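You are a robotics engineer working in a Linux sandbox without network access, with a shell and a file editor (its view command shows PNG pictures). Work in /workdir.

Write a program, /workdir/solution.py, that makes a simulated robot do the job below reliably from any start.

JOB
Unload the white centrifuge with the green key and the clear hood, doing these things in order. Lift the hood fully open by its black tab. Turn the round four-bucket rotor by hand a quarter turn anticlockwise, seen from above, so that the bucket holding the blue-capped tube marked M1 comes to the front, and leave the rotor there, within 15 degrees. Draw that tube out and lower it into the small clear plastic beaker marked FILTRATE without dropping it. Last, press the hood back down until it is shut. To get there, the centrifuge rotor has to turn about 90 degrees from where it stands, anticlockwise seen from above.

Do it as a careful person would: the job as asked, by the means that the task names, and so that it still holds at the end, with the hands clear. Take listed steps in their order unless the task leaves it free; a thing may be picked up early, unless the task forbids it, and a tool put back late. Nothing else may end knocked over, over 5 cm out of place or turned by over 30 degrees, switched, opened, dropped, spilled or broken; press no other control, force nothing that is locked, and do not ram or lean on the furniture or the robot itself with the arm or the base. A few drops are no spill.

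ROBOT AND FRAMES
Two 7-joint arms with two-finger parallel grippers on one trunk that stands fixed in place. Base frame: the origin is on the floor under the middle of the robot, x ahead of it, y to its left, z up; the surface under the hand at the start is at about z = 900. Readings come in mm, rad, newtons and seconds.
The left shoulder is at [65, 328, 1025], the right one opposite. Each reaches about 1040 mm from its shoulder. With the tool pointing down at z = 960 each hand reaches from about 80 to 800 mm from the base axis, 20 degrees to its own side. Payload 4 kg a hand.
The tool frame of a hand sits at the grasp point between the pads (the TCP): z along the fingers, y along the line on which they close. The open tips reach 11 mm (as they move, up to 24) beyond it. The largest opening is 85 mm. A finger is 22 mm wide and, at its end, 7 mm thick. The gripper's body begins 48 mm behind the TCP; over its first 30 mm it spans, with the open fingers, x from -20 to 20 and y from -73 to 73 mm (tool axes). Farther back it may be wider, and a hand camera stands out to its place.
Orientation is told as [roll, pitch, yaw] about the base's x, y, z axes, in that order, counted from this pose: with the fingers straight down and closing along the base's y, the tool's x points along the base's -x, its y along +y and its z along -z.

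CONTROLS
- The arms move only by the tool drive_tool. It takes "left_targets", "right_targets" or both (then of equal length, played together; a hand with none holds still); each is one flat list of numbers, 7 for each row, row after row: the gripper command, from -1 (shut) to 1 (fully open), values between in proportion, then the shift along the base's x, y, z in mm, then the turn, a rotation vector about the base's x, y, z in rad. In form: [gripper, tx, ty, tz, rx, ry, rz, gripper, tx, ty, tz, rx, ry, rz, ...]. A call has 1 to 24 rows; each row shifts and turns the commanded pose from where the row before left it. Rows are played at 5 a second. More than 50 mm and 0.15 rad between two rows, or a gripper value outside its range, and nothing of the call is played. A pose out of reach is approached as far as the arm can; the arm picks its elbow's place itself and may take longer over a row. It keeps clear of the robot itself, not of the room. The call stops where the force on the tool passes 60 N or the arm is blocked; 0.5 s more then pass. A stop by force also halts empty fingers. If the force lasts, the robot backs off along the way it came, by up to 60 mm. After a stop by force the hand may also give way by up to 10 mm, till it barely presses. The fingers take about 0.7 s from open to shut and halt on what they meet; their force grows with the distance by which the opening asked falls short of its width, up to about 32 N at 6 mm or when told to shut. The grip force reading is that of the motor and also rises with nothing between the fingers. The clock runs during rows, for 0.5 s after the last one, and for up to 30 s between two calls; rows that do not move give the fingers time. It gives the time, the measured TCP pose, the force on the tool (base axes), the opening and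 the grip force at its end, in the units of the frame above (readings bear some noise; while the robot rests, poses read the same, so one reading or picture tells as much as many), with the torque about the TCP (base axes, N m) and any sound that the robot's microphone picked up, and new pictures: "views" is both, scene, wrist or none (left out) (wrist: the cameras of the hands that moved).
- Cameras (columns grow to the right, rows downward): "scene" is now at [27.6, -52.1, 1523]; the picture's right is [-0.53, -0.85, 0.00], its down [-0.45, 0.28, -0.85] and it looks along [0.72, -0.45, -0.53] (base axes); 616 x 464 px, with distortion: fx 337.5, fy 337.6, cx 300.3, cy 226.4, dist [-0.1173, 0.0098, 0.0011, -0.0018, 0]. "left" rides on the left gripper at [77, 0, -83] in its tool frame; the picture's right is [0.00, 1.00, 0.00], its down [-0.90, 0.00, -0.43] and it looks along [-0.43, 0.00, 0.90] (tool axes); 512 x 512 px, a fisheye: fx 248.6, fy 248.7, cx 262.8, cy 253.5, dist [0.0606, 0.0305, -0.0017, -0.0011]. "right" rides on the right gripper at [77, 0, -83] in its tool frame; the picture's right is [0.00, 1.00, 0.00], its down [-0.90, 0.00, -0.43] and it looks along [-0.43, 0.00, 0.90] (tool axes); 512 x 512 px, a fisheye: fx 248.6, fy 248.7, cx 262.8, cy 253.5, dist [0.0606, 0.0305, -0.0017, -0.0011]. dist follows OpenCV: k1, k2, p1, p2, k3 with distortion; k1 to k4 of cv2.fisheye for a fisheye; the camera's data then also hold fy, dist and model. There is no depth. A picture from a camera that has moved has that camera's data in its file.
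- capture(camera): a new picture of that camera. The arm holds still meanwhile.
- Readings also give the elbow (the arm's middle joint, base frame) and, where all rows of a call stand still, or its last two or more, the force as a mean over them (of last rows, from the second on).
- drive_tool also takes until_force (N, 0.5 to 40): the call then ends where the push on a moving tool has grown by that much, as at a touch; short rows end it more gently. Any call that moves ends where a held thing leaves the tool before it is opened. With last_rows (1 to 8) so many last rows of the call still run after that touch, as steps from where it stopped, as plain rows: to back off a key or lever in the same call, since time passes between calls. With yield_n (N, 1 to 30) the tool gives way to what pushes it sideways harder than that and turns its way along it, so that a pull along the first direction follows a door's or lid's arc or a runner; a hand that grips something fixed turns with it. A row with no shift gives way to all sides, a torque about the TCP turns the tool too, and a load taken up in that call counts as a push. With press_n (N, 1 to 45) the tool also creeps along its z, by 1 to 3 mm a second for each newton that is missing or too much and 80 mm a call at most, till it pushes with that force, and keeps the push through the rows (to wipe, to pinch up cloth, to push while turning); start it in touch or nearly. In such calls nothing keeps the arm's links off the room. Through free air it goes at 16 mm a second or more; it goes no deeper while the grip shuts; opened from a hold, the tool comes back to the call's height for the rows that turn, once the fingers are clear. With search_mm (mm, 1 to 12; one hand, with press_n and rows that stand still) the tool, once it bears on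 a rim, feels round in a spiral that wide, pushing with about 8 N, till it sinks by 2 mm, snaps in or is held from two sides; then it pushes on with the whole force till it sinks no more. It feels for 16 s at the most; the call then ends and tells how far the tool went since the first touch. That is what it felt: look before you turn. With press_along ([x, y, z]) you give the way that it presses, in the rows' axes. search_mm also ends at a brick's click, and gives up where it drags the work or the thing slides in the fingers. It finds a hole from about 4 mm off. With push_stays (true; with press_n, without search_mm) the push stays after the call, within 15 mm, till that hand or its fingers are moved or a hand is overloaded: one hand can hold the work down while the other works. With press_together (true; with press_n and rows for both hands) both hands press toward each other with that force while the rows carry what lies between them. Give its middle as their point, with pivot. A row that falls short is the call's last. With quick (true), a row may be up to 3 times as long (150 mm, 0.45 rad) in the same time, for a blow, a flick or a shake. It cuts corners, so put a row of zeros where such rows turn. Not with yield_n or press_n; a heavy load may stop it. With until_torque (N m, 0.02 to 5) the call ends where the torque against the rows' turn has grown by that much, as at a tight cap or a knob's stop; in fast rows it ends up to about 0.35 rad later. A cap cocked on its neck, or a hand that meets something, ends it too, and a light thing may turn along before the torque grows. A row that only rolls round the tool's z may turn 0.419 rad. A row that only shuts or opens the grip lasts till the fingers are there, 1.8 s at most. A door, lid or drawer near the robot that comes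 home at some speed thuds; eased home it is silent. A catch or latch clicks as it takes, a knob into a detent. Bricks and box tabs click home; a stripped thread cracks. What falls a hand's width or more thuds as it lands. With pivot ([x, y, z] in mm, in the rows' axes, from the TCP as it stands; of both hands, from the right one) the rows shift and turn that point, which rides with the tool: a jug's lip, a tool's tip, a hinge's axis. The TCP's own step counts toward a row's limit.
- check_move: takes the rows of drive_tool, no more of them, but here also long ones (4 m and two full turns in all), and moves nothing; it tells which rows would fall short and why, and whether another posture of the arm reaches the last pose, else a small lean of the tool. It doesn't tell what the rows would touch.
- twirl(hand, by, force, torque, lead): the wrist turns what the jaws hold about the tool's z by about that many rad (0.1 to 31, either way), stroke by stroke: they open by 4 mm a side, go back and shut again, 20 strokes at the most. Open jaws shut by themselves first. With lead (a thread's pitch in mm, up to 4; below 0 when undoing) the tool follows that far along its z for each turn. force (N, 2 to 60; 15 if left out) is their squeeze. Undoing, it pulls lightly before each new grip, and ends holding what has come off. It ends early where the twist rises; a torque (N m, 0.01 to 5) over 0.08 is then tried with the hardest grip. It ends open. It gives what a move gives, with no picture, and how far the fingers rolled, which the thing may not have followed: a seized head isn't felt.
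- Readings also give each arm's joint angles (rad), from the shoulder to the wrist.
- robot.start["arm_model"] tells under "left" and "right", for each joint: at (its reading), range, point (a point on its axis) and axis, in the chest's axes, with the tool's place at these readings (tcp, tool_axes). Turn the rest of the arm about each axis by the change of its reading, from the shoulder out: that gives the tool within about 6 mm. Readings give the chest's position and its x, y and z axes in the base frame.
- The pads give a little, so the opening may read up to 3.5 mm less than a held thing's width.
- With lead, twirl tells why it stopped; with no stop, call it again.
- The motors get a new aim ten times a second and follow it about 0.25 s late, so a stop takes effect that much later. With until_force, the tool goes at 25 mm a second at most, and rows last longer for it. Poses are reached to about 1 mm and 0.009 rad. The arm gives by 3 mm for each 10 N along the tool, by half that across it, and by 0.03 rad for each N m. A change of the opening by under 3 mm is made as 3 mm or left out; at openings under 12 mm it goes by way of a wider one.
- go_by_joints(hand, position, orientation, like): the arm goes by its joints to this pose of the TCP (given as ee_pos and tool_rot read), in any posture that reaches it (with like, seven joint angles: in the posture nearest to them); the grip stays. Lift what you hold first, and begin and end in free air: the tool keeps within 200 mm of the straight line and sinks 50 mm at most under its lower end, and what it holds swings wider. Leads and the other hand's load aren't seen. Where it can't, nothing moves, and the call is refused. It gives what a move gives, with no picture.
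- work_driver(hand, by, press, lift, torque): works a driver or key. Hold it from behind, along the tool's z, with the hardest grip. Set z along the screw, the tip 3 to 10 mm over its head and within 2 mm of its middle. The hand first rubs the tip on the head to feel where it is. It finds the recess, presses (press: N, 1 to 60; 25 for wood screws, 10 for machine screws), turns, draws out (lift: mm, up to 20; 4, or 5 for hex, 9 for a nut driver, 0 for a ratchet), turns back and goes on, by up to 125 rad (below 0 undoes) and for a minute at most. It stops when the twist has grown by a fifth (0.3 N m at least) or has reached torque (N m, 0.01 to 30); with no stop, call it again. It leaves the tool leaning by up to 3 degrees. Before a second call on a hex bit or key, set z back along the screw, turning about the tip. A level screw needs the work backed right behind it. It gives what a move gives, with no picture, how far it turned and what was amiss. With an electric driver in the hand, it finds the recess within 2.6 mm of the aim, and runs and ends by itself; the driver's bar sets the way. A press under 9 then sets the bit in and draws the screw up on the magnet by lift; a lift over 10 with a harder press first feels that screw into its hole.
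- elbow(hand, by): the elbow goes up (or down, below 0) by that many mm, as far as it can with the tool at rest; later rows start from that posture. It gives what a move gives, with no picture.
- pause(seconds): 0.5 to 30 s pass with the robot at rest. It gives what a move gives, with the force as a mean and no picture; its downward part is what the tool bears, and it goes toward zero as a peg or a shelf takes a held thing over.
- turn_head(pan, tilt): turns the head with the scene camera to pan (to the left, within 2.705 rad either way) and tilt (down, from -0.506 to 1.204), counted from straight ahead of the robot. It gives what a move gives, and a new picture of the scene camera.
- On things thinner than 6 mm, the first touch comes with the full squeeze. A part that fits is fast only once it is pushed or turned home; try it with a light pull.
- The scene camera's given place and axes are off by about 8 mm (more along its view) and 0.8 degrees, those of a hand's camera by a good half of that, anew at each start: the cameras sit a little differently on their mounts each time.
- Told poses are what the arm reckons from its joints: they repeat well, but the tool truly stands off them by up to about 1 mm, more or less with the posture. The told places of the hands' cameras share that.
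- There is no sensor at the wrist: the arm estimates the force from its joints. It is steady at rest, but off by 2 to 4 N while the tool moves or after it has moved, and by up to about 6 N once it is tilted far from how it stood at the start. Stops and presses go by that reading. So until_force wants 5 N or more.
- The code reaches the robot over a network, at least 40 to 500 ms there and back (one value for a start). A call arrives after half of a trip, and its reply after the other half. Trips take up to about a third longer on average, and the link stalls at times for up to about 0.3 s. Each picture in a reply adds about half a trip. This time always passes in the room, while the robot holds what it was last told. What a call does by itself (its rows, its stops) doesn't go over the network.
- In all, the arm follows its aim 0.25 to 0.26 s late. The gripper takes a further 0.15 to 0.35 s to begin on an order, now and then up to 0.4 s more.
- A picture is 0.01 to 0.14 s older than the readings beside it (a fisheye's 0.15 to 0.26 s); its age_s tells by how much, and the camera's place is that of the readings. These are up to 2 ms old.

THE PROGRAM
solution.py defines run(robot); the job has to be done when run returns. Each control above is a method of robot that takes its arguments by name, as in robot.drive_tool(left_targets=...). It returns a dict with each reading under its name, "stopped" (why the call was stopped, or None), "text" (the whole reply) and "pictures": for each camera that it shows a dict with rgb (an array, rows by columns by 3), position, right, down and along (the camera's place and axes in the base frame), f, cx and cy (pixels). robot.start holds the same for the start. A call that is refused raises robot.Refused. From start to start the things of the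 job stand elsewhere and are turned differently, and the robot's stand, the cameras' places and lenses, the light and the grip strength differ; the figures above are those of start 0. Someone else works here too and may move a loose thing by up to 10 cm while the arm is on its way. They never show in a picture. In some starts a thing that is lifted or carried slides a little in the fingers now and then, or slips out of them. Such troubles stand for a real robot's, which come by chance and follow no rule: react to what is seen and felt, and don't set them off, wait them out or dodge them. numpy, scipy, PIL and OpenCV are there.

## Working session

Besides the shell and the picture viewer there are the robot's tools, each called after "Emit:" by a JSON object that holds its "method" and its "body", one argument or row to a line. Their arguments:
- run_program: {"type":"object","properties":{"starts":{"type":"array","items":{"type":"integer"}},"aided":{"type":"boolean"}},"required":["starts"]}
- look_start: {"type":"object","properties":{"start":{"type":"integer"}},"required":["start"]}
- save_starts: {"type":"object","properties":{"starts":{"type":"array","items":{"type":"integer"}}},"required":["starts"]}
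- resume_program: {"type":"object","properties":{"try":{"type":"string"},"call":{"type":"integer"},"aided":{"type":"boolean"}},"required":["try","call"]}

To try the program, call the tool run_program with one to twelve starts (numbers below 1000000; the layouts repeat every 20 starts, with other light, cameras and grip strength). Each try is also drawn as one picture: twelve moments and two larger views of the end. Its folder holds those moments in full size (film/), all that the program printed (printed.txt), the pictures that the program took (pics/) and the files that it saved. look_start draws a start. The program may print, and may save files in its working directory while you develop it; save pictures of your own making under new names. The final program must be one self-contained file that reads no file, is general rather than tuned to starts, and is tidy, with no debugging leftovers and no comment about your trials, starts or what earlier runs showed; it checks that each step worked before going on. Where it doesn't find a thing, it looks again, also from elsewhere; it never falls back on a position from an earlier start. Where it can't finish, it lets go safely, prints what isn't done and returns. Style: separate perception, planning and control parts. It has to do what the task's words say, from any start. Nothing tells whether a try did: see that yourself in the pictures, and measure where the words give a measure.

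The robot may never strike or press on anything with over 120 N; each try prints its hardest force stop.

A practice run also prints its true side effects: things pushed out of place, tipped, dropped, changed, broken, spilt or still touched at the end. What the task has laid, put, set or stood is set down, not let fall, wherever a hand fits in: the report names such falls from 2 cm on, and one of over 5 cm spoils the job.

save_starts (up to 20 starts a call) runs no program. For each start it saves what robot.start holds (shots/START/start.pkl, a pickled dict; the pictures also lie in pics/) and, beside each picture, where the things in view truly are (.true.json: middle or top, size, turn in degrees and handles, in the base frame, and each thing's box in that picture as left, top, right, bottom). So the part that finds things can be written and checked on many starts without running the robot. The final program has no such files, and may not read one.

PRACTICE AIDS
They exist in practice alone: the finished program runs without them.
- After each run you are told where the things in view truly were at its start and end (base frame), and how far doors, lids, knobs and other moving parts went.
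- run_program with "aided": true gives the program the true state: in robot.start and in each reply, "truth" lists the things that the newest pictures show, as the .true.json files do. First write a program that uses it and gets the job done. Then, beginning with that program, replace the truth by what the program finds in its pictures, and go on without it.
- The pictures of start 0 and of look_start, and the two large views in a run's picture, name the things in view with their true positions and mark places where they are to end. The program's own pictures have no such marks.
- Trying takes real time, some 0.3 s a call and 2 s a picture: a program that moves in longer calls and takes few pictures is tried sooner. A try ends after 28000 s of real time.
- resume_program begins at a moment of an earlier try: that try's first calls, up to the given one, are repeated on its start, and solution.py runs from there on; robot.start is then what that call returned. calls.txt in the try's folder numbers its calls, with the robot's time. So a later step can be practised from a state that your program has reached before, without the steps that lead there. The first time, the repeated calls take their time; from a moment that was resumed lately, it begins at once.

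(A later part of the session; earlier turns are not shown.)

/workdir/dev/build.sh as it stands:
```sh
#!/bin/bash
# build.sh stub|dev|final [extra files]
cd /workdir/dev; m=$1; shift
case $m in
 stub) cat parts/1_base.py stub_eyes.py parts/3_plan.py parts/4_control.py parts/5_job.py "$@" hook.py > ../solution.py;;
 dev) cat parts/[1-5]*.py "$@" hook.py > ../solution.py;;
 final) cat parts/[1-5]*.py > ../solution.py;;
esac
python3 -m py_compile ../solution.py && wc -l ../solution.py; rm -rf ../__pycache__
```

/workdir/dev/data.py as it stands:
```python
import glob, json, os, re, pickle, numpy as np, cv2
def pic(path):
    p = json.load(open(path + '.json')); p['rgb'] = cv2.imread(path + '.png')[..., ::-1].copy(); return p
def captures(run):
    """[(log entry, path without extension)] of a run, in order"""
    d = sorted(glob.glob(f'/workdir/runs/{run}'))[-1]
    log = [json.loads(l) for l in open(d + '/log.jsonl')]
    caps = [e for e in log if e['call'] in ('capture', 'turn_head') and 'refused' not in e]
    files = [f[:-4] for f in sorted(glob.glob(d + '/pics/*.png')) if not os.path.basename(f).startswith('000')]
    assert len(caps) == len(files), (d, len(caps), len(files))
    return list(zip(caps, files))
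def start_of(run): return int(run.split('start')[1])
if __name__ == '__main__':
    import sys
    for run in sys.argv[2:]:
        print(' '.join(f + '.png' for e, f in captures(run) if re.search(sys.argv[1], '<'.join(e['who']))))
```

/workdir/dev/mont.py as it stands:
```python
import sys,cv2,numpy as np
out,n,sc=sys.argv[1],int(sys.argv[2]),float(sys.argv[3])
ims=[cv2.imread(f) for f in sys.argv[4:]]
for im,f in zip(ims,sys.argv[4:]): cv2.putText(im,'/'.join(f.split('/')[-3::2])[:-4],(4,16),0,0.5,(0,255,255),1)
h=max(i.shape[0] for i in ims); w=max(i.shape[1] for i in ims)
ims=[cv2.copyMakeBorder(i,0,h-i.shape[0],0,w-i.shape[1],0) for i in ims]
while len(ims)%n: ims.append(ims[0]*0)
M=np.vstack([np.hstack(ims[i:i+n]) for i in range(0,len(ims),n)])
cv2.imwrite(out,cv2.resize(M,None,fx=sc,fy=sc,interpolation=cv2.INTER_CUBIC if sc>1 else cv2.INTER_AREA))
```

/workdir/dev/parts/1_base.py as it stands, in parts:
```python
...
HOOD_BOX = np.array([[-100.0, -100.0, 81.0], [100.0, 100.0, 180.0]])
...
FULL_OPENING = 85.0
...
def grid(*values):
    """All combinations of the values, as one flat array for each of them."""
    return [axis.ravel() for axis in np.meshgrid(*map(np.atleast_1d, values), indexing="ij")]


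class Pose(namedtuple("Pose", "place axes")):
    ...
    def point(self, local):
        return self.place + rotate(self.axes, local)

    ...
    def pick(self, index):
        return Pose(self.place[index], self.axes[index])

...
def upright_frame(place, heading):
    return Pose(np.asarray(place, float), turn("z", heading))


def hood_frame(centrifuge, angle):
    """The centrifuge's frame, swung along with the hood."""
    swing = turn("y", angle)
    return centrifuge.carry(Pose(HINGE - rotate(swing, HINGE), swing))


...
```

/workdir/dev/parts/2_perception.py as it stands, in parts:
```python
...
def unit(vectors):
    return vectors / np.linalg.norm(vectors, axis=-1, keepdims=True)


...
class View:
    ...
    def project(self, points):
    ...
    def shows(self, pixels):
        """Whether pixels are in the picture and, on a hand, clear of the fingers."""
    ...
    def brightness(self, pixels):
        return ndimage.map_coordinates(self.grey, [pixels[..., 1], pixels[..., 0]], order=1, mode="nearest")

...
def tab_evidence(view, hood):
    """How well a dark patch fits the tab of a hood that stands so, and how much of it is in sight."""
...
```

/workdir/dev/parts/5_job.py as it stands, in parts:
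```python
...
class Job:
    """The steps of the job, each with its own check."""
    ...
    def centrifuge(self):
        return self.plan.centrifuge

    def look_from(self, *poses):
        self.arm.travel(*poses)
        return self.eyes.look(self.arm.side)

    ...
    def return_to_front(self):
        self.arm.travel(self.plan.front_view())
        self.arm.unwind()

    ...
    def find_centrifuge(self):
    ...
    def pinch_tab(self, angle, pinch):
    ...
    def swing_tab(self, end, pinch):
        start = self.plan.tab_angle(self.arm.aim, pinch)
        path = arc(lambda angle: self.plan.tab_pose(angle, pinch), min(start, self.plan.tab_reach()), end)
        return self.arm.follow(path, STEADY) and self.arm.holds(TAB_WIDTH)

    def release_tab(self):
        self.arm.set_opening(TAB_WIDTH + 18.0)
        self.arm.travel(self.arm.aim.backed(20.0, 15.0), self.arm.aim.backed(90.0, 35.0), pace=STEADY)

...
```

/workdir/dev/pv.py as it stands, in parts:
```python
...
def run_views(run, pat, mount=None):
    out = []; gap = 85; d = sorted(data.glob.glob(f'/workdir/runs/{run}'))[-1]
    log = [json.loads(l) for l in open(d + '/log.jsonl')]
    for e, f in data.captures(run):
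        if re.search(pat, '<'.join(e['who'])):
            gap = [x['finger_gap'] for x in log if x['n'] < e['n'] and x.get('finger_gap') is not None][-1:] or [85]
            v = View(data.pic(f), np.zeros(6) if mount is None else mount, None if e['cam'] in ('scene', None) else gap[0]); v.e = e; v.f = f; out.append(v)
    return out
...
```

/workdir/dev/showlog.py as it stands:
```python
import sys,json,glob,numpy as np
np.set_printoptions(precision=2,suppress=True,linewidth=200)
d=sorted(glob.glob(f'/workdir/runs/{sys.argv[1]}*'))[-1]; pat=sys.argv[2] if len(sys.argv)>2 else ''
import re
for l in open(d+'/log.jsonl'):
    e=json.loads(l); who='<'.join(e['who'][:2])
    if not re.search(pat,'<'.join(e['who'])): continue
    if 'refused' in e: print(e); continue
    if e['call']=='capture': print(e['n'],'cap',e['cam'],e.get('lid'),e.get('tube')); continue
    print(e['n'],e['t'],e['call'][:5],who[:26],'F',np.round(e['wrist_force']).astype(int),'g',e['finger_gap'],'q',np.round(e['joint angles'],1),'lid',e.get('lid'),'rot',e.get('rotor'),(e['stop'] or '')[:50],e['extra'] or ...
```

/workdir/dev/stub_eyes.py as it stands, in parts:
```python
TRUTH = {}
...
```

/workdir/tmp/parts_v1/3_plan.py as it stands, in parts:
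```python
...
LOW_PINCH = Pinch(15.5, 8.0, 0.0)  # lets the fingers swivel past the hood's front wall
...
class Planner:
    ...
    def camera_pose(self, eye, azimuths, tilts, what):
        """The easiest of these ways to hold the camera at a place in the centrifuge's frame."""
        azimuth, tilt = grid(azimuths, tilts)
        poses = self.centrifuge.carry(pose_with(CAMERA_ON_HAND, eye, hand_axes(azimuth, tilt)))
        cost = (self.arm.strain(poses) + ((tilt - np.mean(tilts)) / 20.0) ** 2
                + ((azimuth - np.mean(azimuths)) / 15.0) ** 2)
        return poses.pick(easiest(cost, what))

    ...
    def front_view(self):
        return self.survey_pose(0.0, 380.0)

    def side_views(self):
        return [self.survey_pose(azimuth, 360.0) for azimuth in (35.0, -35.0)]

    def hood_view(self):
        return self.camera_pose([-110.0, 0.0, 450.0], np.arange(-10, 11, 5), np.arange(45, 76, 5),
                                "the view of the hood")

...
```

```bash
cd /workdir/dev; python3 showlog.py 016_start63 'shut_hood' | head -26 | cut -c1-260; grep swing_tab /workdir/runs/016_start63/log.jsonl | grep -o '"stop": "[^"]*"'; F=$(python3 data.py 'shut_hood' 016_start63); python3 mont.py /workdir/tmp/m.png 4 0.8 $(echo $F | cut -d' ' -f1-6) $(python3 data.py 'measure_hood<open' 016_start73 | cut -d' ' -f1,2)
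```

```text
90 203.8 drive look_from<measure_hood F [1 3 0] g 85.3 q [-0.2 -0.1  0.3  1.8  0.5  0.6 -0.5] lid None rot None  
91 cap left None None
92 207.1 drive pinch_tab<lower_by_tab F [-1  3  1] g 58.0 q [-0.4  0.3  0.3  1.4 -0.   0.3 -0.1] lid None rot None  
93 210.1 drive pinch_tab<lower_by_tab F [-2  2  1] g 58.0 q [-0.4  0.4  0.3  1.4 -0.   0.3 -0.1] lid None rot None  
94 212.1 drive pinch_tab<lower_by_tab F [-4  2  1] g 39.7 q [-0.5  0.4  0.3  1.4 -0.1  0.3 -0.1] lid None rot None  
95 215.2 drive swing_tab<lower_by_tab F [1 5 3] g 39.7 q [-0.3  0.2  0.4  1.6  0.1  0.4 -0.2] lid None rot None  
96 216.5 drive repinch_tab<lower_by_tab F [0 3 2] g 49.6 q [-0.3  0.2  0.4  1.5  0.1  0.4 -0.2] lid None rot None  
97 218.2 drive repinch_tab<lower_by_tab F [0 3 4] g 49.6 q [-0.3  0.2  0.4  1.6  0.1  0.4 -0.2] lid None rot None  
98 220.4 drive repinch_tab<lower_by_tab F [0 3 2] g 39.7 q [-0.3  0.2  0.4  1.6  0.1  0.4 -0.2] lid None rot None  
99 222.2 drive swing_tab<lower_by_tab F [1 4 2] g 0.0 q [-0.2  0.1  0.4  1.7  0.2  0.5 -0.3] lid None rot None stopped in row 6 (left hand): the held thing left  
100 223.9 drive release_tab<lower_by_tab F [1 3 1] g 58.0 q [-0.2  0.1  0.4  1.7  0.2  0.5 -0.3] lid None rot None  
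101 227.0 drive release_tab<lower_by_tab F [0 2 0] g 58.0 q [-0.2 -0.1  0.4  1.5  0.3  0.7 -0.3] lid None rot None  
102 229.9 drive return_to_front<look_at_ce F [-1  2  0] g 58.0 q [-0.1 -0.3  0.2  1.9  0.3  1.  -0.5] lid None rot None  
103 231.4 drive look_from<look_at_centrifu F [-1  2  0] g 58.0 q [-0.1 -0.3  0.2  1.9  0.3  1.  -0.5] lid None rot None  
104 cap left None None
105 234.4 drive look_from<measure_hood F [-2  2  0] g 84.8 q [-0.2 -0.1  0.3  1.8  0.5  0.6 -0.5] lid None rot None  
106 cap left None None
107 237.5 drive return_to_front<look_at_ce F [-1  1  0] g 84.8 q [-0.1 -0.3  0.2  1.9  0.4  1.  -0.5] lid None rot None  
108 239.0 drive look_from<look_at_centrifu F [-1  1  0] g 84.8 q [-0.1 -0.3  0.2  1.9  0.4  1.  -0.5] lid None rot None  
109 cap left None None
110 242.1 drive look_from<measure_hood F [0 1 0] g 84.8 q [-0.1  0.1 -0.2  1.6  0.7  1.4 -1.6] lid None rot None  
111 cap left None None
112 246.4 drive look_from<measure_hood F [0 1 0] g 84.8 q [ 0.4 -0.6  1.   1.9  0.3  1.   0.4] lid None rot None  
113 cap left None None
114 249.7 drive return_to_front<measure_ho F [-1  1  1] g 84.8 q [-0.1 -0.3  0.2  1.9  0.4  1.  -0.6] lid None rot None  
115 252.8 drive pinch_tab<lower_by_tab F [-1  2  0] g 58.0 q [-0.2 -0.   0.4  1.7  0.3  0.6 -0.4] lid None rot None  
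"stop": "stopped in row 6 (left hand): the held thing left the tool; the commanded pose is now the measured one"
```

View /workdir/tmp/m.png

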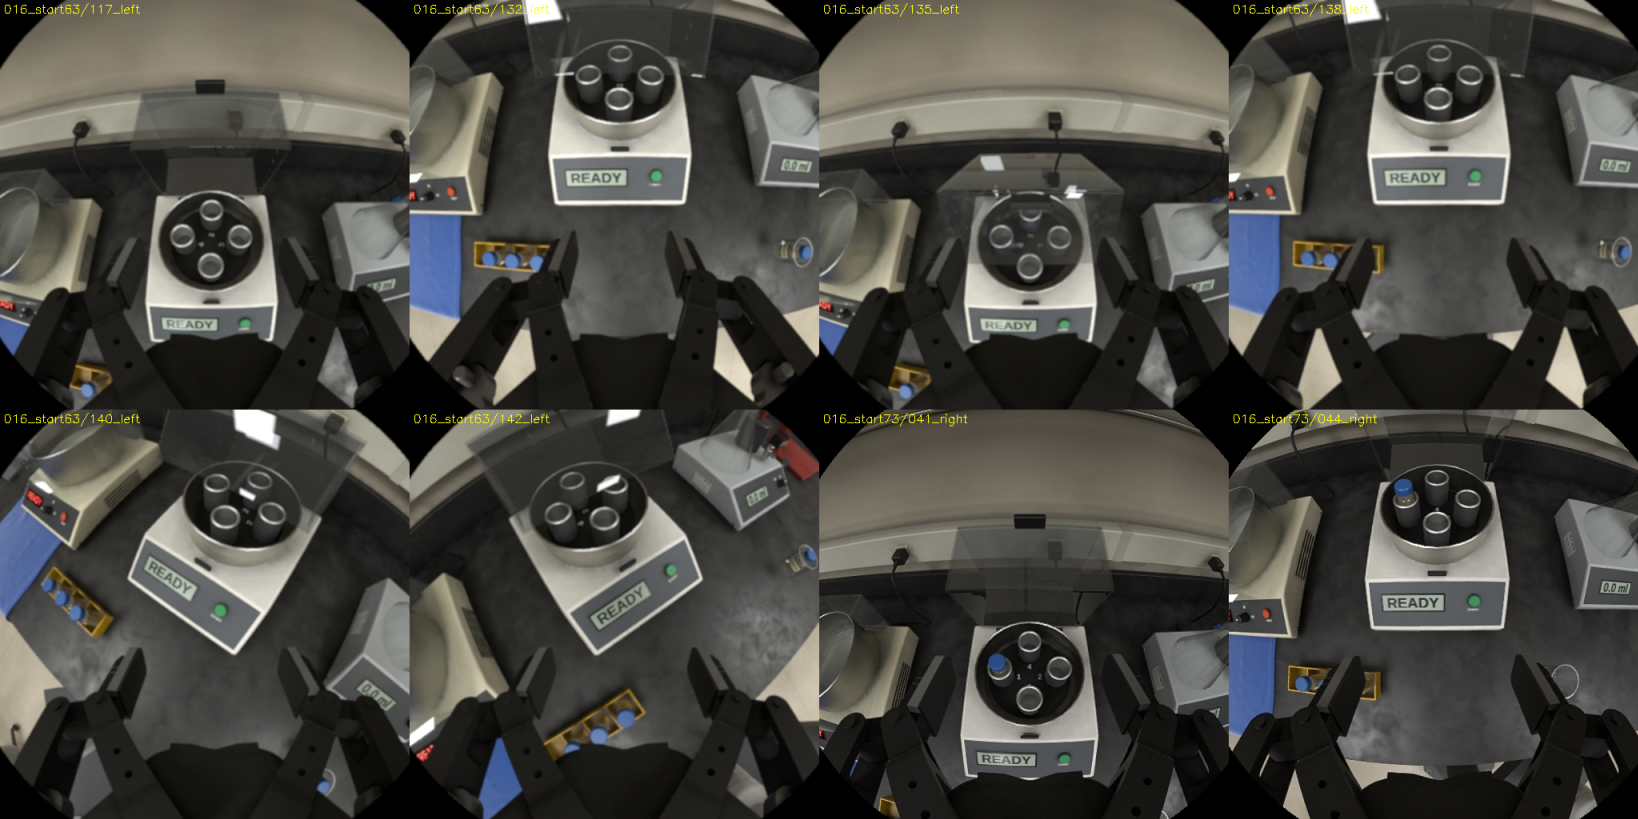

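```bash
cd /workdir/dev; cat > x_mid.py <<'E'

def run(robot):
    job = Job(robot); job.find_centrifuge(); plan = job.plan; arm = job.arm
    np.save('cal.npy', np.array([*job.centrifuge.place, job.centrifuge.heading, *job.eyes.mounts[arm.side]]))
    job.return_to_front(); now = 0.0
    for a in (7, 14, 21, 28, 36, 45, 55):
        print(a, job.pinch_tab(now, LOW_PINCH) and job.swing_tab(a, LOW_PINCH)); job.release_tab()
        arm.opening = FULL_OPENING
        job.look_from(plan.hood_view()); job.return_to_front(); job.look_from(plan.front_view())
        for p in plan.side_views(): job.look_from(p)
        job.return_to_front()
        job.look_from(plan.camera_pose([-250.0, 0.0, 250.0], np.arange(-20, 21, 5), np.arange(70, 96, 5), "low"))
        job.return_to_front()
        now = TRUTH['centrifuge lid']['now']; print(now)
E
./build.sh dev x_mid.py
```

```text
1314 ../solution.py
```

Emit:
{"method": "run_program", "body": {
  "starts": [3,33,19],
  "aided": true
}}

```text
start 3: the program crashed; ended at 313 s after 138 calls; force stops 0; side effects: none; picture: runs/017_start3/film.png
truly, at the start (base frame, mm): centrifuge lid middle [525.0, 709.0, 1047.0], turned to -0.0 degrees (shut 0.0, open 88.0); centrifuge rotor middle [527.0, 711.0, 996.0], turned to -0.0 degrees (shut 0.0, open 360.0); centrifuge tube middle [493.0, 745.0, 1031.0], turned 135.0 degrees; plastic beaker middle [577.0, 255.0, 935.0], turned -144.0 degrees; centrifuge start key middle [468.0, 567.0, 963.0], slid to -0.0 (shut 0.0, open 3.0); centrifuge tube middle [233.0, 602.0, 941.0], turned -51.0 degrees; mud bench third unit top drawer middle [468.0, 398.0, 768.0], slid to 0.0 (shut 0.0, open 400.0); centrifuge tube middle [200.0, 634.0, 941.0], turned -41.0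 degrees; centrifuge middle [502.0, 686.0, 968.0], turned -45.0 degrees; tube rack middle [184.0, 651.0, 915.0], turned -45.0 degrees; centrifuge tube middle [168.0, 667.0, 941.0], turned -43.0 degrees
truly, at the end (base frame, mm): centrifuge lid middle [580.0, 764.0, 1102.0], turned to 44.9 degrees (shut 0.0, open 88.0); centrifuge rotor middle [527.0, 711.0, 996.0], turned to -0.0 degrees (shut 0.0, open 360.0); centrifuge tube middle [493.0, 745.0, 1031.0], turned 135.0 degrees; plastic beaker middle [577.0, 255.0, 935.0], turned -144.0 degrees; centrifuge start key middle [468.0, 567.0, 963.0], slid to -0.0 (shut 0.0, open 3.0); centrifuge tube middle [233.0, 602.0, 941.0], turned -51.0 degrees; centrifuge middle [502.0, 686.0, 968.0], turned -45.0 degrees; centrifuge tube middle [200.0, 634.0, 941.0], turned -41.0 degrees; tube rack middle [184.0, 651.0, 915.0], turned -45.0 degrees; centrifuge tube middle [168.0, 667.0, 941.0], turned -43.0 degrees; water bath start key middle [171.0, 836.0, 959.0], slid to -0.0 (shut 0.0, open 3.0); mud bench third unit top drawer middle [468.0, 398.0, 768.0], slid to 0.0 (shut 0.0, open 400.0); centrifuge cord middle [681.0, 788.0, 979.0]; water bath temp dial middle [115.0, 878.0, 961.0], turned to 0.0 degrees (shut 0.0, open 180.0); centrifuge plug middle [713.0, 826.0, 1100.0], turned -45.0 degrees
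truly, parts that move: centrifuge lid turns from 0 (shut) to 88 (open) degrees: -0 at the start, -0 to 44.9 on the way, 44.9 at the end; centrifuge rotor turns from 0 (shut) to 360 (open) degrees: -0 at the start, -0 to -0 on the way, -0 at the end; centrifuge start key slides from 0 (shut) to 3 (open) mm: -0 at the start, -0 to -0 on the way, -0 at the end; mud bench third unit top drawer slides from 0 (shut) to 400 (open) mm: 0 at the start, 0 to 0 on the way, 0 at the end; water bath start key slides from 0 (shut) to 3 (open) mm: -0 at the start, -0 to -0 on the way, -0 at the end; filter vent valve turns from 0 (shut) to 90 (open) degrees: 90 at the start, 90 to 90 on the way, 90 at the end; water bath temp dial turns from 0 (shut) to 180 (open) degrees: 0 at the start, 0 to 0 on the way, 0 at the end; water bath hood turns from 0 (shut) to 88 (open) degrees: -0 at the start, -0 to -0 on the way, -0 at the end
7 True
6.9
14 True
13.7
21 True
20.7
28 True
28.0
36 True
35.7
45 True
Traceback (most recent call last):
  File "solution.py", line 1299, in run
    _run(_Spy(robot))
    ~~~~^^^^^^^^^^^^^
  File "solution.py", line 1259, in run
    job.look_from(plan.camera_pose([-250.0, 0.0, 250.0], np.arange(-20, 21, 5), np.arange(70, 96, 5), "low"))
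    ~~~~~~~~~~~~~^^^^^^^^^^^^^^^^^^^^^^^^^^^^^^^^^^^^^^^^^^^^^^^^^^^^^^^^^^^^^^^^^^^^^^^^^^^^^^^^^^^^^^^^^^^^
  File "solution.py", line 896, in look_from
    self.arm.travel(*poses)
    ~~~~~~~~~~~~~~~^^^^^^^^
  File "solution.py", line 823, in travel
    raise Blocked("the arm falls short of a pose")
<run_path>.Blocked: the arm falls short of a pose

start 33: the program ran to its end; ended at 284 s after 148 calls; force stops 0; side effects: none; picture: runs/017_start33/film.png
truly, at the start (base frame, mm): centrifuge lid middle [709.0, -525.0, 1047.0], turned to -0.0 degrees (shut 0.0, open 88.0); centrifuge rotor middle [711.0, -527.0, 996.0], turned to -0.0 degrees (shut 0.0, open 360.0); centrifuge tube middle [745.0, -493.0, 1031.0], turned 45.0 degrees; plastic beaker middle [362.0, -477.0, 935.0], turned 97.0 degrees; centrifuge start key middle [567.0, -468.0, 963.0], slid to -0.0 (shut 0.0, open 3.0); centrifuge tube middle [602.0, -233.0, 941.0], turned -141.0 degrees; centrifuge tube middle [634.0, -200.0, 941.0], turned -131.0 degrees; tube rack middle [651.0, -184.0, 915.0], turned -135.0 degrees; mud bench third unit top drawer middle [398.0, -468.0, 768.0], slid to 0.0 (shut 0.0, open 400.0); centrifuge tube middle [667.0, -168.0, 941.0], turned -133.0 degrees; centrifuge middle [686.0, -502.0, 968.0], turned -135.0 degrees
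truly, at the end (base frame, mm): centrifuge lid middle [779.0, -595.0, 1106.0], turned to 55.1 degrees (shut 0.0, open 88.0); centrifuge rotor middle [711.0, -527.0, 996.0], turned to 0.0 degrees (shut 0.0, open 360.0); centrifuge tube middle [745.0, -493.0, 1031.0], turned 45.0 degrees; plastic beaker middle [362.0, -477.0, 935.0], turned 97.0 degrees; centrifuge start key middle [567.0, -468.0, 963.0], slid to -0.0 (shut 0.0, open 3.0); centrifuge tube middle [602.0, -233.0, 941.0], turned -141.0 degrees; centrifuge tube middle [634.0, -200.0, 941.0], turned -131.0 degrees; centrifuge middle [686.0, -502.0, 968.0], turned -135.0 degrees; centrifuge tube middle [667.0, -168.0, 941.0], turned -133.0 degrees; tube rack middle [651.0, -184.0, 915.0], turned -135.0 degrees; water bath start key middle [836.0, -171.0, 959.0], slid to -0.0 (shut 0.0, open 3.0); mud bench third unit top drawer middle [398.0, -468.0, 768.0], slid to 0.0 (shut 0.0, open 400.0)
truly, parts that move: centrifuge lid turns from 0 (shut) to 88 (open) degrees: -0 at the start, -0 to 55.1 on the way, 55.1 at the end; centrifuge rotor turns from 0 (shut) to 360 (open) degrees: -0 at the start, -0 to -0 on the way, 0 at the end; centrifuge start key slides from 0 (shut) to 3 (open) mm: -0 at the start, -0 to -0 on the way, -0 at the end; mud bench third unit top drawer slides from 0 (shut) to 400 (open) mm: 0 at the start, 0 to 0 on the way, 0 at the end; water bath start key slides from 0 (shut) to 3 (open) mm: -0 at the start, -0 to -0 on the way, -0 at the end; filter vent valve turns from 0 (shut) to 90 (open) degrees: 90 at the start, 90 to 90 on the way, 90 at the end; water bath temp dial turns from 0 (shut) to 180 (open) degrees: 0 at the start, 0 to 0 on the way, 0 at the end; water bath hood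 turns from 0 (shut) to 88 (open) degrees: -0 at the start, -0 to -0 on the way, -0 at the end
7 True
6.5
14 True
13.4
21 True
20.5
28 True
27.7
36 True
35.5
45 True
44.9
55 True
55.1

start 19: the program ran to its end; ended at 302 s after 155 calls; force stops 0; side effects: none; picture: runs/017_start19/film.png
truly, at the start (base frame, mm): centrifuge lid middle [923.0, 80.0, 1047.0], turned to -0.0 degrees (shut 0.0, open 88.0); centrifuge rotor middle [925.0, 80.0, 996.0], turned to -0.0 degrees (shut 0.0, open 360.0); centrifuge tube middle [925.0, 128.0, 1031.0], turned 90.0 degrees; plastic beaker middle [671.0, 90.0, 935.0], turned 162.0 degrees; centrifuge tube middle [640.0, 303.0, 941.0], turned -88.0 degrees; centrifuge tube middle [640.0, 257.0, 941.0], turned -86.0 degrees; centrifuge tube middle [640.0, 211.0, 941.0], turned -96.0 degrees; tube rack middle [640.0, 280.0, 915.0], turned -90.0 degrees; microfibre cloth middle [602.0, 599.0, 901.0], its own corners [[461.0, 769.0, 866.0], [462.0, 446.0, 862.0], [756.0, 437.0, 903.0], [760.0, 755.0, 905.0]], 96% lying open; water bath start key middle [762.0, 420.0, 959.0], slid to -0.0 (shut 0.0, open 3.0); water bath temp dial middle [752.0, 490.0, 961.0], turned to 0.0 degrees (shut 0.0, open 180.0)
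truly, at the end (base frame, mm): centrifuge lid middle [1023.0, 80.0, 1106.0], turned to 55.4 degrees (shut 0.0, open 88.0); centrifuge rotor middle [925.0, 80.0, 996.0], turned to -0.0 degrees (shut 0.0, open 360.0); centrifuge tube middle [925.0, 128.0, 1031.0], turned 90.0 degrees; plastic beaker middle [671.0, 90.0, 935.0], turned 162.0 degrees; centrifuge start key middle [782.0, 20.0, 963.0], slid to -0.0 (shut 0.0, open 3.0); centrifuge tube middle [640.0, 211.0, 941.0], turned -96.0 degrees; centrifuge tube middle [640.0, 257.0, 941.0], turned -86.0 degrees; centrifuge middle [890.0, 80.0, 968.0], turned -90.0 degrees; centrifuge tube middle [640.0, 303.0, 941.0], turned -88.0 degrees; tube rack middle [640.0, 280.0, 915.0], turned -90.0 degrees; water bath start key middle [762.0, 420.0, 959.0], slid to -0.0 (shut 0.0, open 3.0); mud bench third unit top drawer middle [662.0, -100.0, 768.0], slid to 0.0 (shut 0.0, open 400.0)
truly, parts that move: centrifuge lid turns from 0 (shut) to 88 (open) degrees: -0 at the start, -0 to 55.4 on the way, 55.4 at the end; centrifuge rotor turns from 0 (shut) to 360 (open) degrees: -0 at the start, -0 to -0 on the way, -0 at the end; water bath start key slides from 0 (shut) to 3 (open) mm: -0 at the start, -0 to -0 on the way, -0 at the end; water bath temp dial turns from 0 (shut) to 180 (open) degrees: 0 at the start, 0 to 0 on the way, 0 at the end; centrifuge start key slides from 0 (shut) to 3 (open) mm: -0 at the start, -0 to -0 on the way, -0 at the end; mud bench third unit top drawer slides from 0 (shut) to 400 (open) mm: 0 at the start, 0 to 0 on the way, 0 at the end; water bath hood turns from 0 (shut) to 88 (open) degrees: -0 at the start, -0 to -0 on the way, -0 at the end
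7 True
6.9
14 True
13.9
21 True
21.2
28 True
27.9
36 True
36.0
45 True
45.0
55 True
55.4
```

```bash
cd /workdir/dev; tail -n 12 /workdir/runs/017_start3/log.jsonl | python3 -c "
import sys,json
for l in sys.stdin:
    e=json.loads(l); print(e['n'],e['call'],e['who'][:1],e.get('joint angles'),e.get('wrist_force'),e.get('stop'),e.get('extra'))"
cat > t7.py <<'E'
from pv import *
import itertools
def curves(v,C):
    return np.transpose([tab_evidence(v,hood_frame(C,a)) for a in A])
A=np.arange(-2.0,90,0.4)
import pickle
D=[]
for run in ['017_start3','017_start33','017_start19']:
    cal=np.load(f'/workdir/runs/{run}/cal.npy'); C=upright_frame(cal[:3],cal[3])
    V=[v for v in run_views(run,'look_from',cal[4:]) if 'find_centrifuge' not in v.e['who']]
    for k in range(0,len(V)-4,5):
        true=V[k].e['lid'] ; cs=[curves(v,C) for v in V[k:k+5]]; D.append((run,true,cs))
pickle.dump(D,open('/workdir/tmp/mid.pkl','wb'))
for run,true,cs in D:
    out=[]
    for sel in [(0,),(4,),(0,4),(0,1,2,3),(0,1,2,3,4)]:
        ev,ins=sum(cs[i] for i in sel); s=ev/np.maximum(ins,1); b=np.argmax(s)
        out.append('%5.1f %.2f %.2f'%(A[b]-true,s[b],s[np.abs(A-A[b])>5].max()))
    t=np.argmin(abs(A-true))
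    print(run[4:],true,' | '.join(out),'|',np.round([c[0][t-2:t+3].max() for c in cs],1))
E
python3 t7.py; F=$(python3 data.py '^look_from$' 017_start33); python3 mont.py /workdir/tmp/m.png 5 0.6 $(echo $F | cut -d' ' -f6-25)
```

```text
127 capture ['look_from'] None None None []
128 drive_tool ['return_to_front'] [-0.417, -0.326, 0.014, 1.894, 0.237, 1.016, -0.429] [-0.9, 0.1, 1.0] None []
129 drive_tool ['look_from'] [-0.417, -0.325, 0.014, 1.894, 0.237, 1.016, -0.429] [-0.9, 0.1, 0.9] None []
130 capture ['look_from'] None None None []
131 drive_tool ['look_from'] [-0.405, 0.113, -0.541, 1.641, 0.738, 1.421, -1.658] [-2.2, 1.7, 2.4] None []
132 capture ['look_from'] None None None []
133 drive_tool ['look_from'] [0.363, -0.572, 1.025, 1.874, 0.176, 0.983, 0.504] [0.5, -1.3, 0.7] None []
134 capture ['look_from'] None None None []
135 drive_tool ['return_to_front'] [-0.225, -0.335, 0.134, 1.899, 0.323, 1.033, -0.518] [-0.3, -1.1, 0.4] None []
136 drive_tool ['look_from'] [-1.934, -0.471, -1.532, 2.529, 2.068, 0.452, -2.871] [-1.1, 0.1, 2.0] None ['left hand out of reach, approached as far as the arm can: row 10 (row 10: joint 4 at its end (1 is at the shoulder); short by 6.0 mm and 0.035 rad)']
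137 pause ['look_from'] [-1.934, -0.471, -1.531, 2.529, 2.068, 0.45, -2.869] [-1.1, 0.1, 1.9] None []
138 drive_tool ['look_from'] [-1.981, -0.545, -1.529, 2.531, 2.196, 0.401, -3.026] [-0.9, -0.3, 1.0] None []
start3 6.9  -0.5 0.90 0.46 |   7.9 0.54 0.33 |  -0.9 0.57 0.30 |  39.1 0.46 0.46 |  -0.1 0.35 0.30 | [0.9 0.  0.4 0.6 0.3]
start3 13.7  -0.5 0.65 0.46 |   1.1 0.41 0.40 |  -0.9 0.42 0.31 |  -0.1 0.58 0.46 |  -0.1 0.35 0.31 | [0.6 0.7 0.4 0.6 0.3]
start3 20.7  27.3 0.43 0.43 |  -0.7 0.43 0.42 |  -0.7 0.34 0.29 |  27.3 0.43 0.28 |  27.3 0.29 0.14 | [ 0.4  0.4 -0.1 -0.   0.4]
start3 28.0  -0.4 0.76 0.45 |  -0.4 0.74 0.50 |  -0.4 0.75 0.33 |  20.8 0.45 0.25 |  20.8 0.32 0.14 | [ 0.8 -0.2 -0.1 -0.   0.7]
start3 35.7   0.7 0.72 0.42 |  -0.1 0.95 0.47 |  -0.1 0.53 0.16 |  13.9 0.42 0.31 |  -0.5 0.47 0.05 | [0.7 0.3 0.4 0.3 0.9]
start33 6.5  -0.9 0.48 0.43 |  -0.9 0.38 0.26 |  -0.9 0.55 0.31 |  38.3 0.43 0.36 |  38.3 0.31 0.21 | [0.5 0.  0.4 0.6 0.4]
start33 13.4  -0.6 0.59 0.43 |  -1.0 0.53 0.25 |  -1.0 0.55 0.32 |  -0.2 0.46 0.43 |  -0.2 0.40 0.32 | [0.6 0.6 0.4 0.6 0.1]
start33 20.5  -0.5 0.50 0.35 |  -0.9 0.50 0.44 |  -0.9 0.39 0.27 |  26.3 0.35 0.20 |  26.3 0.27 0.15 | [ 0.5  0.2 -0.1 -0.   0.5]
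start33 27.7  -0.9 0.78 0.42 |  -0.5 0.66 0.55 |  -0.5 0.64 0.35 |  19.9 0.42 0.22 |  19.9 0.32 0.17 | [ 0.8 -0.1 -0.1 -0.   0.7]
start33 35.5  12.9 0.43 0.34 |  51.3 0.62 0.60 |  -0.7 0.49 0.24 |  12.9 0.43 0.25 |  -0.7 0.40 0.23 | [ 0.3  0.4 -0.   0.1  0.6]
start33 44.9   3.9 0.39 0.32 | -37.3 0.59 0.39 |   0.7 0.36 0.30 |   3.9 0.39 0.26 |   0.7 0.36 0.30 | [0.2 0.  0.  0.  0.4]
start33 55.1  -1.1 0.35 0.28 | -42.7 0.48 0.33 |  -1.1 0.50 0.32 |  -1.1 0.35 0.20 |  -1.1 0.50 0.32 | [0.  0.  0.  0.  0.3]
start19 6.9  38.7 0.46 0.28 |  -0.5 0.44 0.25 |  -0.5 0.44 0.36 |  -0.1 0.33 0.28 |  43.5 0.22 0.21 | [0.  0.  0.4 0.6 0.4]
start19 13.9  32.9 0.45 0.34 |  -0.7 0.44 0.42 |  -0.7 0.51 0.42 |  -0.3 0.45 0.26 |  -0.3 0.38 0.24 | [0.3 0.5 0.3 0.5 0.4]
start19 21.2  26.4 0.40 0.39 |  -0.4 0.47 0.35 |  -0.4 0.43 0.35 |  54.0 0.27 0.27 |  28.8 0.19 0.19 | [ 0.4  0.2  0.1 -0.1  0.5]
start19 27.9  -0.3 0.74 0.36 |   0.1 0.88 0.43 |  -0.3 0.70 0.43 |  20.9 0.31 0.27 |  20.9 0.30 0.20 | [ 0.7 -0.1  0.   0.2  0.9]
start19 36.0  13.2 0.41 0.40 |  -0.0 0.55 0.54 |  -0.0 0.56 0.54 |  13.2 0.35 0.26 |  -0.8 0.37 0.21 | [0.4 0.4 0.3 0.  0.6]
start19 45.0   1.8 0.53 0.26 | -33.0 0.55 0.33 |   1.8 0.61 0.55 |  29.8 0.26 0.26 |   0.2 0.36 0.18 | [-0.1  0.   0.9  0.   0.3]
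start19 55.4  -0.6 0.29 0.28 | -43.0 0.48 0.25 | -43.0 0.48 0.29 |  -0.6 0.44 0.26 |  -0.6 0.44 0.20 | [0.3 0.  0.3 0.  0. ]
```

View /workdir/tmp/m.png

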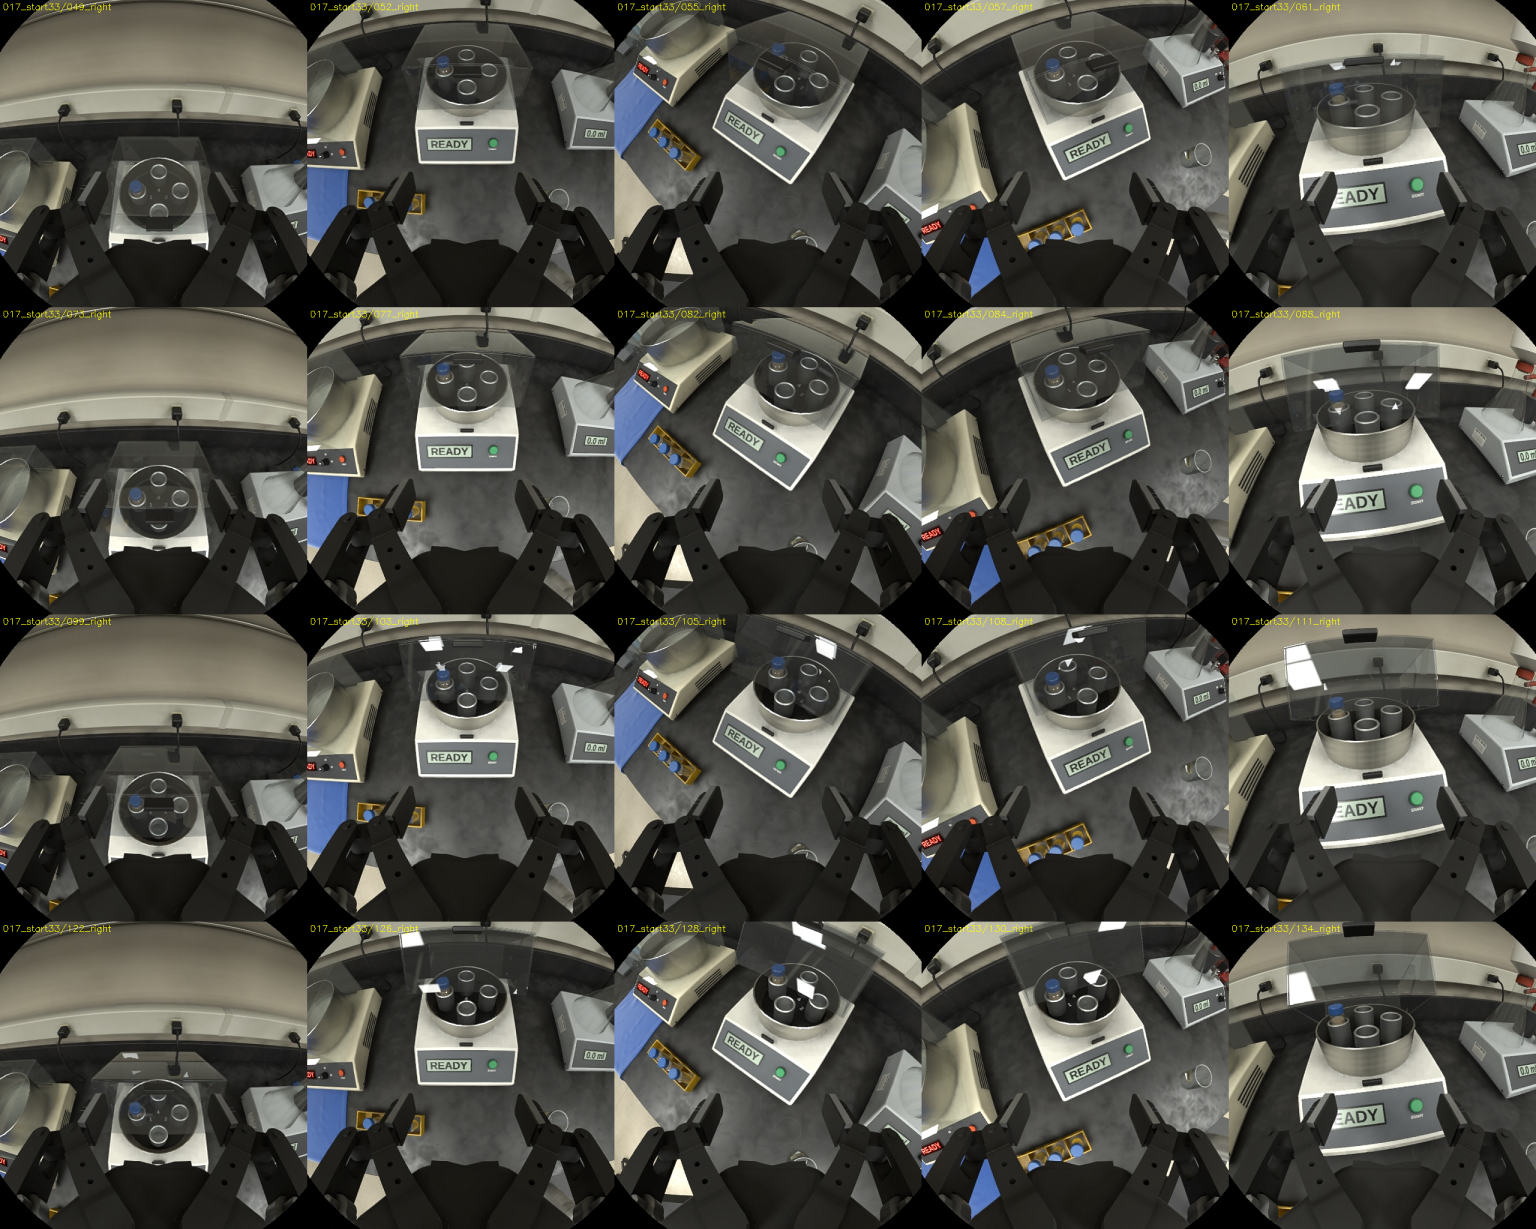

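```bash
cd /workdir/dev; cat > t8.py <<'E'
from pv import *
import itertools, pickle, sys
A=np.arange(-2.0,90,0.4)
def box_edges(box, step):
    pts,dirs=[],[]
    corners=np.stack(grid(*box.T),-1)
    for a,b in itertools.combinations(corners,2):
        if np.count_nonzero(a!=b)==1:
            n=int(np.linalg.norm(b-a)/step); pts.append(np.linspace(a,b,n+2)[1:-1]); dirs.append(np.tile(unit(b-a),(n,1)))
    return pts,dirs
def edge_curves(v,C,g0=0.03,h=1.0):
    pts,dirs=box_edges(HOOD_BOX,4.0); H=hood_frame(C,A).pick(np.s_[:,None]); out=[]
    for p,d in zip(pts,dirs):
        px=v.project(H.point(p)); t=unit(v.project(H.point(p+d))-px); n=t[...,::-1]*[1,-1]
        def resp(u):
            a,b=v.brightness(px+h*u),v.brightness(px-h*u); return np.tanh(np.abs(a-b)/((a+b)/2+15)/g0)
        s=v.shows(px); out.append([((resp(n)-resp(t))*s).sum(1),s.sum(1)])
    return np.array(out)
if __name__=='__main__':
  D=[]
  for run in ['017_start3','017_start33','017_start19']:
    cal=np.load(f'/workdir/runs/{run}/cal.npy'); C=upright_frame(cal[:3],cal[3])
    V=[v for v in run_views(run,'look_from',cal[4:]) if 'find_centrifuge' not in v.e['who']]
    for k in range(0,len(V)-3,5):
        true=V[k].e['lid'] ; row=[]
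        for g0,h in((0.03,1.0),(0.06,1.0),(0.06,1.5),(0.12,1.5)):
            E=np.array([edge_curves(v,C,g0,h) for v in V[k:k+4]]); ev,ins=E.sum((0,1)); s=ev/ins; b=np.argmax(s)
            row.append('%5.1f %.2f %.2f'%(A[b]-true,s[b],s[np.abs(A-A[b])>4].max()))
            if (g0,h)==(0.06,1.5): t=np.argmin(abs(A-true)); D.append(E[:,:,:,t].sum(0))
        print(run[4:],true,' | '.join(row))
  D=np.sum(D,0); 
  for p,r in zip(box_edges(HOOD_BOX,4.0)[0],D[:,0]/D[:,1]): print(p.mean(0),round(r,2))
E
python3 t8.py
```

```text
start3 6.9  -0.5 0.35 0.19 |  -0.5 0.43 0.25 |  -0.5 0.42 0.25 |  -0.5 0.46 0.29
start3 13.7   0.3 0.33 0.21 |   0.3 0.42 0.24 |   0.3 0.39 0.25 |   0.3 0.45 0.27
start3 20.7   0.5 0.31 0.21 |   0.1 0.41 0.21 |   0.5 0.37 0.25 |   0.1 0.44 0.23
start3 28.0   0.4 0.29 0.18 |   0.4 0.36 0.19 |   0.4 0.34 0.21 |   0.4 0.38 0.20
start3 35.7   0.3 0.24 0.19 |   0.3 0.30 0.22 |   0.3 0.29 0.23 |   0.3 0.31 0.24
start3 44.9   0.3 0.30 0.19 |   0.3 0.39 0.23 |  -0.1 0.36 0.23 |   0.3 0.39 0.24
start33 6.5  -0.9 0.36 0.20 |  -0.9 0.44 0.23 |  -0.9 0.43 0.23 |  -0.5 0.47 0.28
start33 13.4  -0.2 0.31 0.19 |  -0.2 0.39 0.22 |  -0.2 0.38 0.23 |   0.2 0.43 0.26
start33 20.5   0.7 0.29 0.22 |  -0.1 0.37 0.22 |   0.7 0.35 0.25 |   0.3 0.41 0.25
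start33 27.7   0.7 0.29 0.18 |   0.7 0.37 0.21 |   0.7 0.35 0.22 |   0.7 0.41 0.23
start33 35.5   0.1 0.28 0.20 |   0.1 0.35 0.23 |   0.1 0.34 0.23 |   0.1 0.37 0.24
start33 44.9  -0.1 0.29 0.17 |  -0.1 0.36 0.21 |  -0.1 0.34 0.22 |  -0.1 0.38 0.23
start33 55.1   0.1 0.31 0.24 |   0.1 0.37 0.27 |   0.1 0.37 0.28 |   0.1 0.40 0.28
start19 6.9  -0.5 0.36 0.21 |  -0.5 0.44 0.27 |  -0.5 0.42 0.25 |  -0.5 0.47 0.30
start19 13.9  -0.3 0.32 0.21 |   0.5 0.40 0.27 |  -0.3 0.37 0.26 |   0.5 0.41 0.30
start19 21.2  -0.4 0.26 0.16 |  -0.0 0.34 0.20 |  -0.0 0.30 0.18 |   0.4 0.36 0.21
start19 27.9   0.5 0.31 0.18 |   0.5 0.40 0.22 |   0.1 0.37 0.25 |   0.5 0.42 0.23
start19 36.0  -0.0 0.29 0.18 |  -0.0 0.33 0.19 |  -0.0 0.32 0.21 |   0.4 0.33 0.20
start19 45.0  -0.2 0.30 0.21 |   0.2 0.36 0.24 |  -0.2 0.35 0.24 |   0.2 0.37 0.24
start19 55.4   0.2 0.30 0.24 |   0.2 0.38 0.26 |   0.2 0.37 0.28 |   0.2 0.40 0.27
[-100.  -100.   130.5] 0.44
[-100.   -0.   81.] 0.4
[  -0. -100.   81.] 0.29
[-100.   -0.  180.] 0.35
[  -0. -100.  180.] 0.48
[-100.   100.   130.5] 0.44
[ -0. 100.  81.] 0.3
[ -0. 100. 180.] 0.43
[ 100.  -100.   130.5] 0.2
[100.  -0.  81.] 0.09
[100.  -0. 180.] 0.56
[100.  100.  130.5] 0.22
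```

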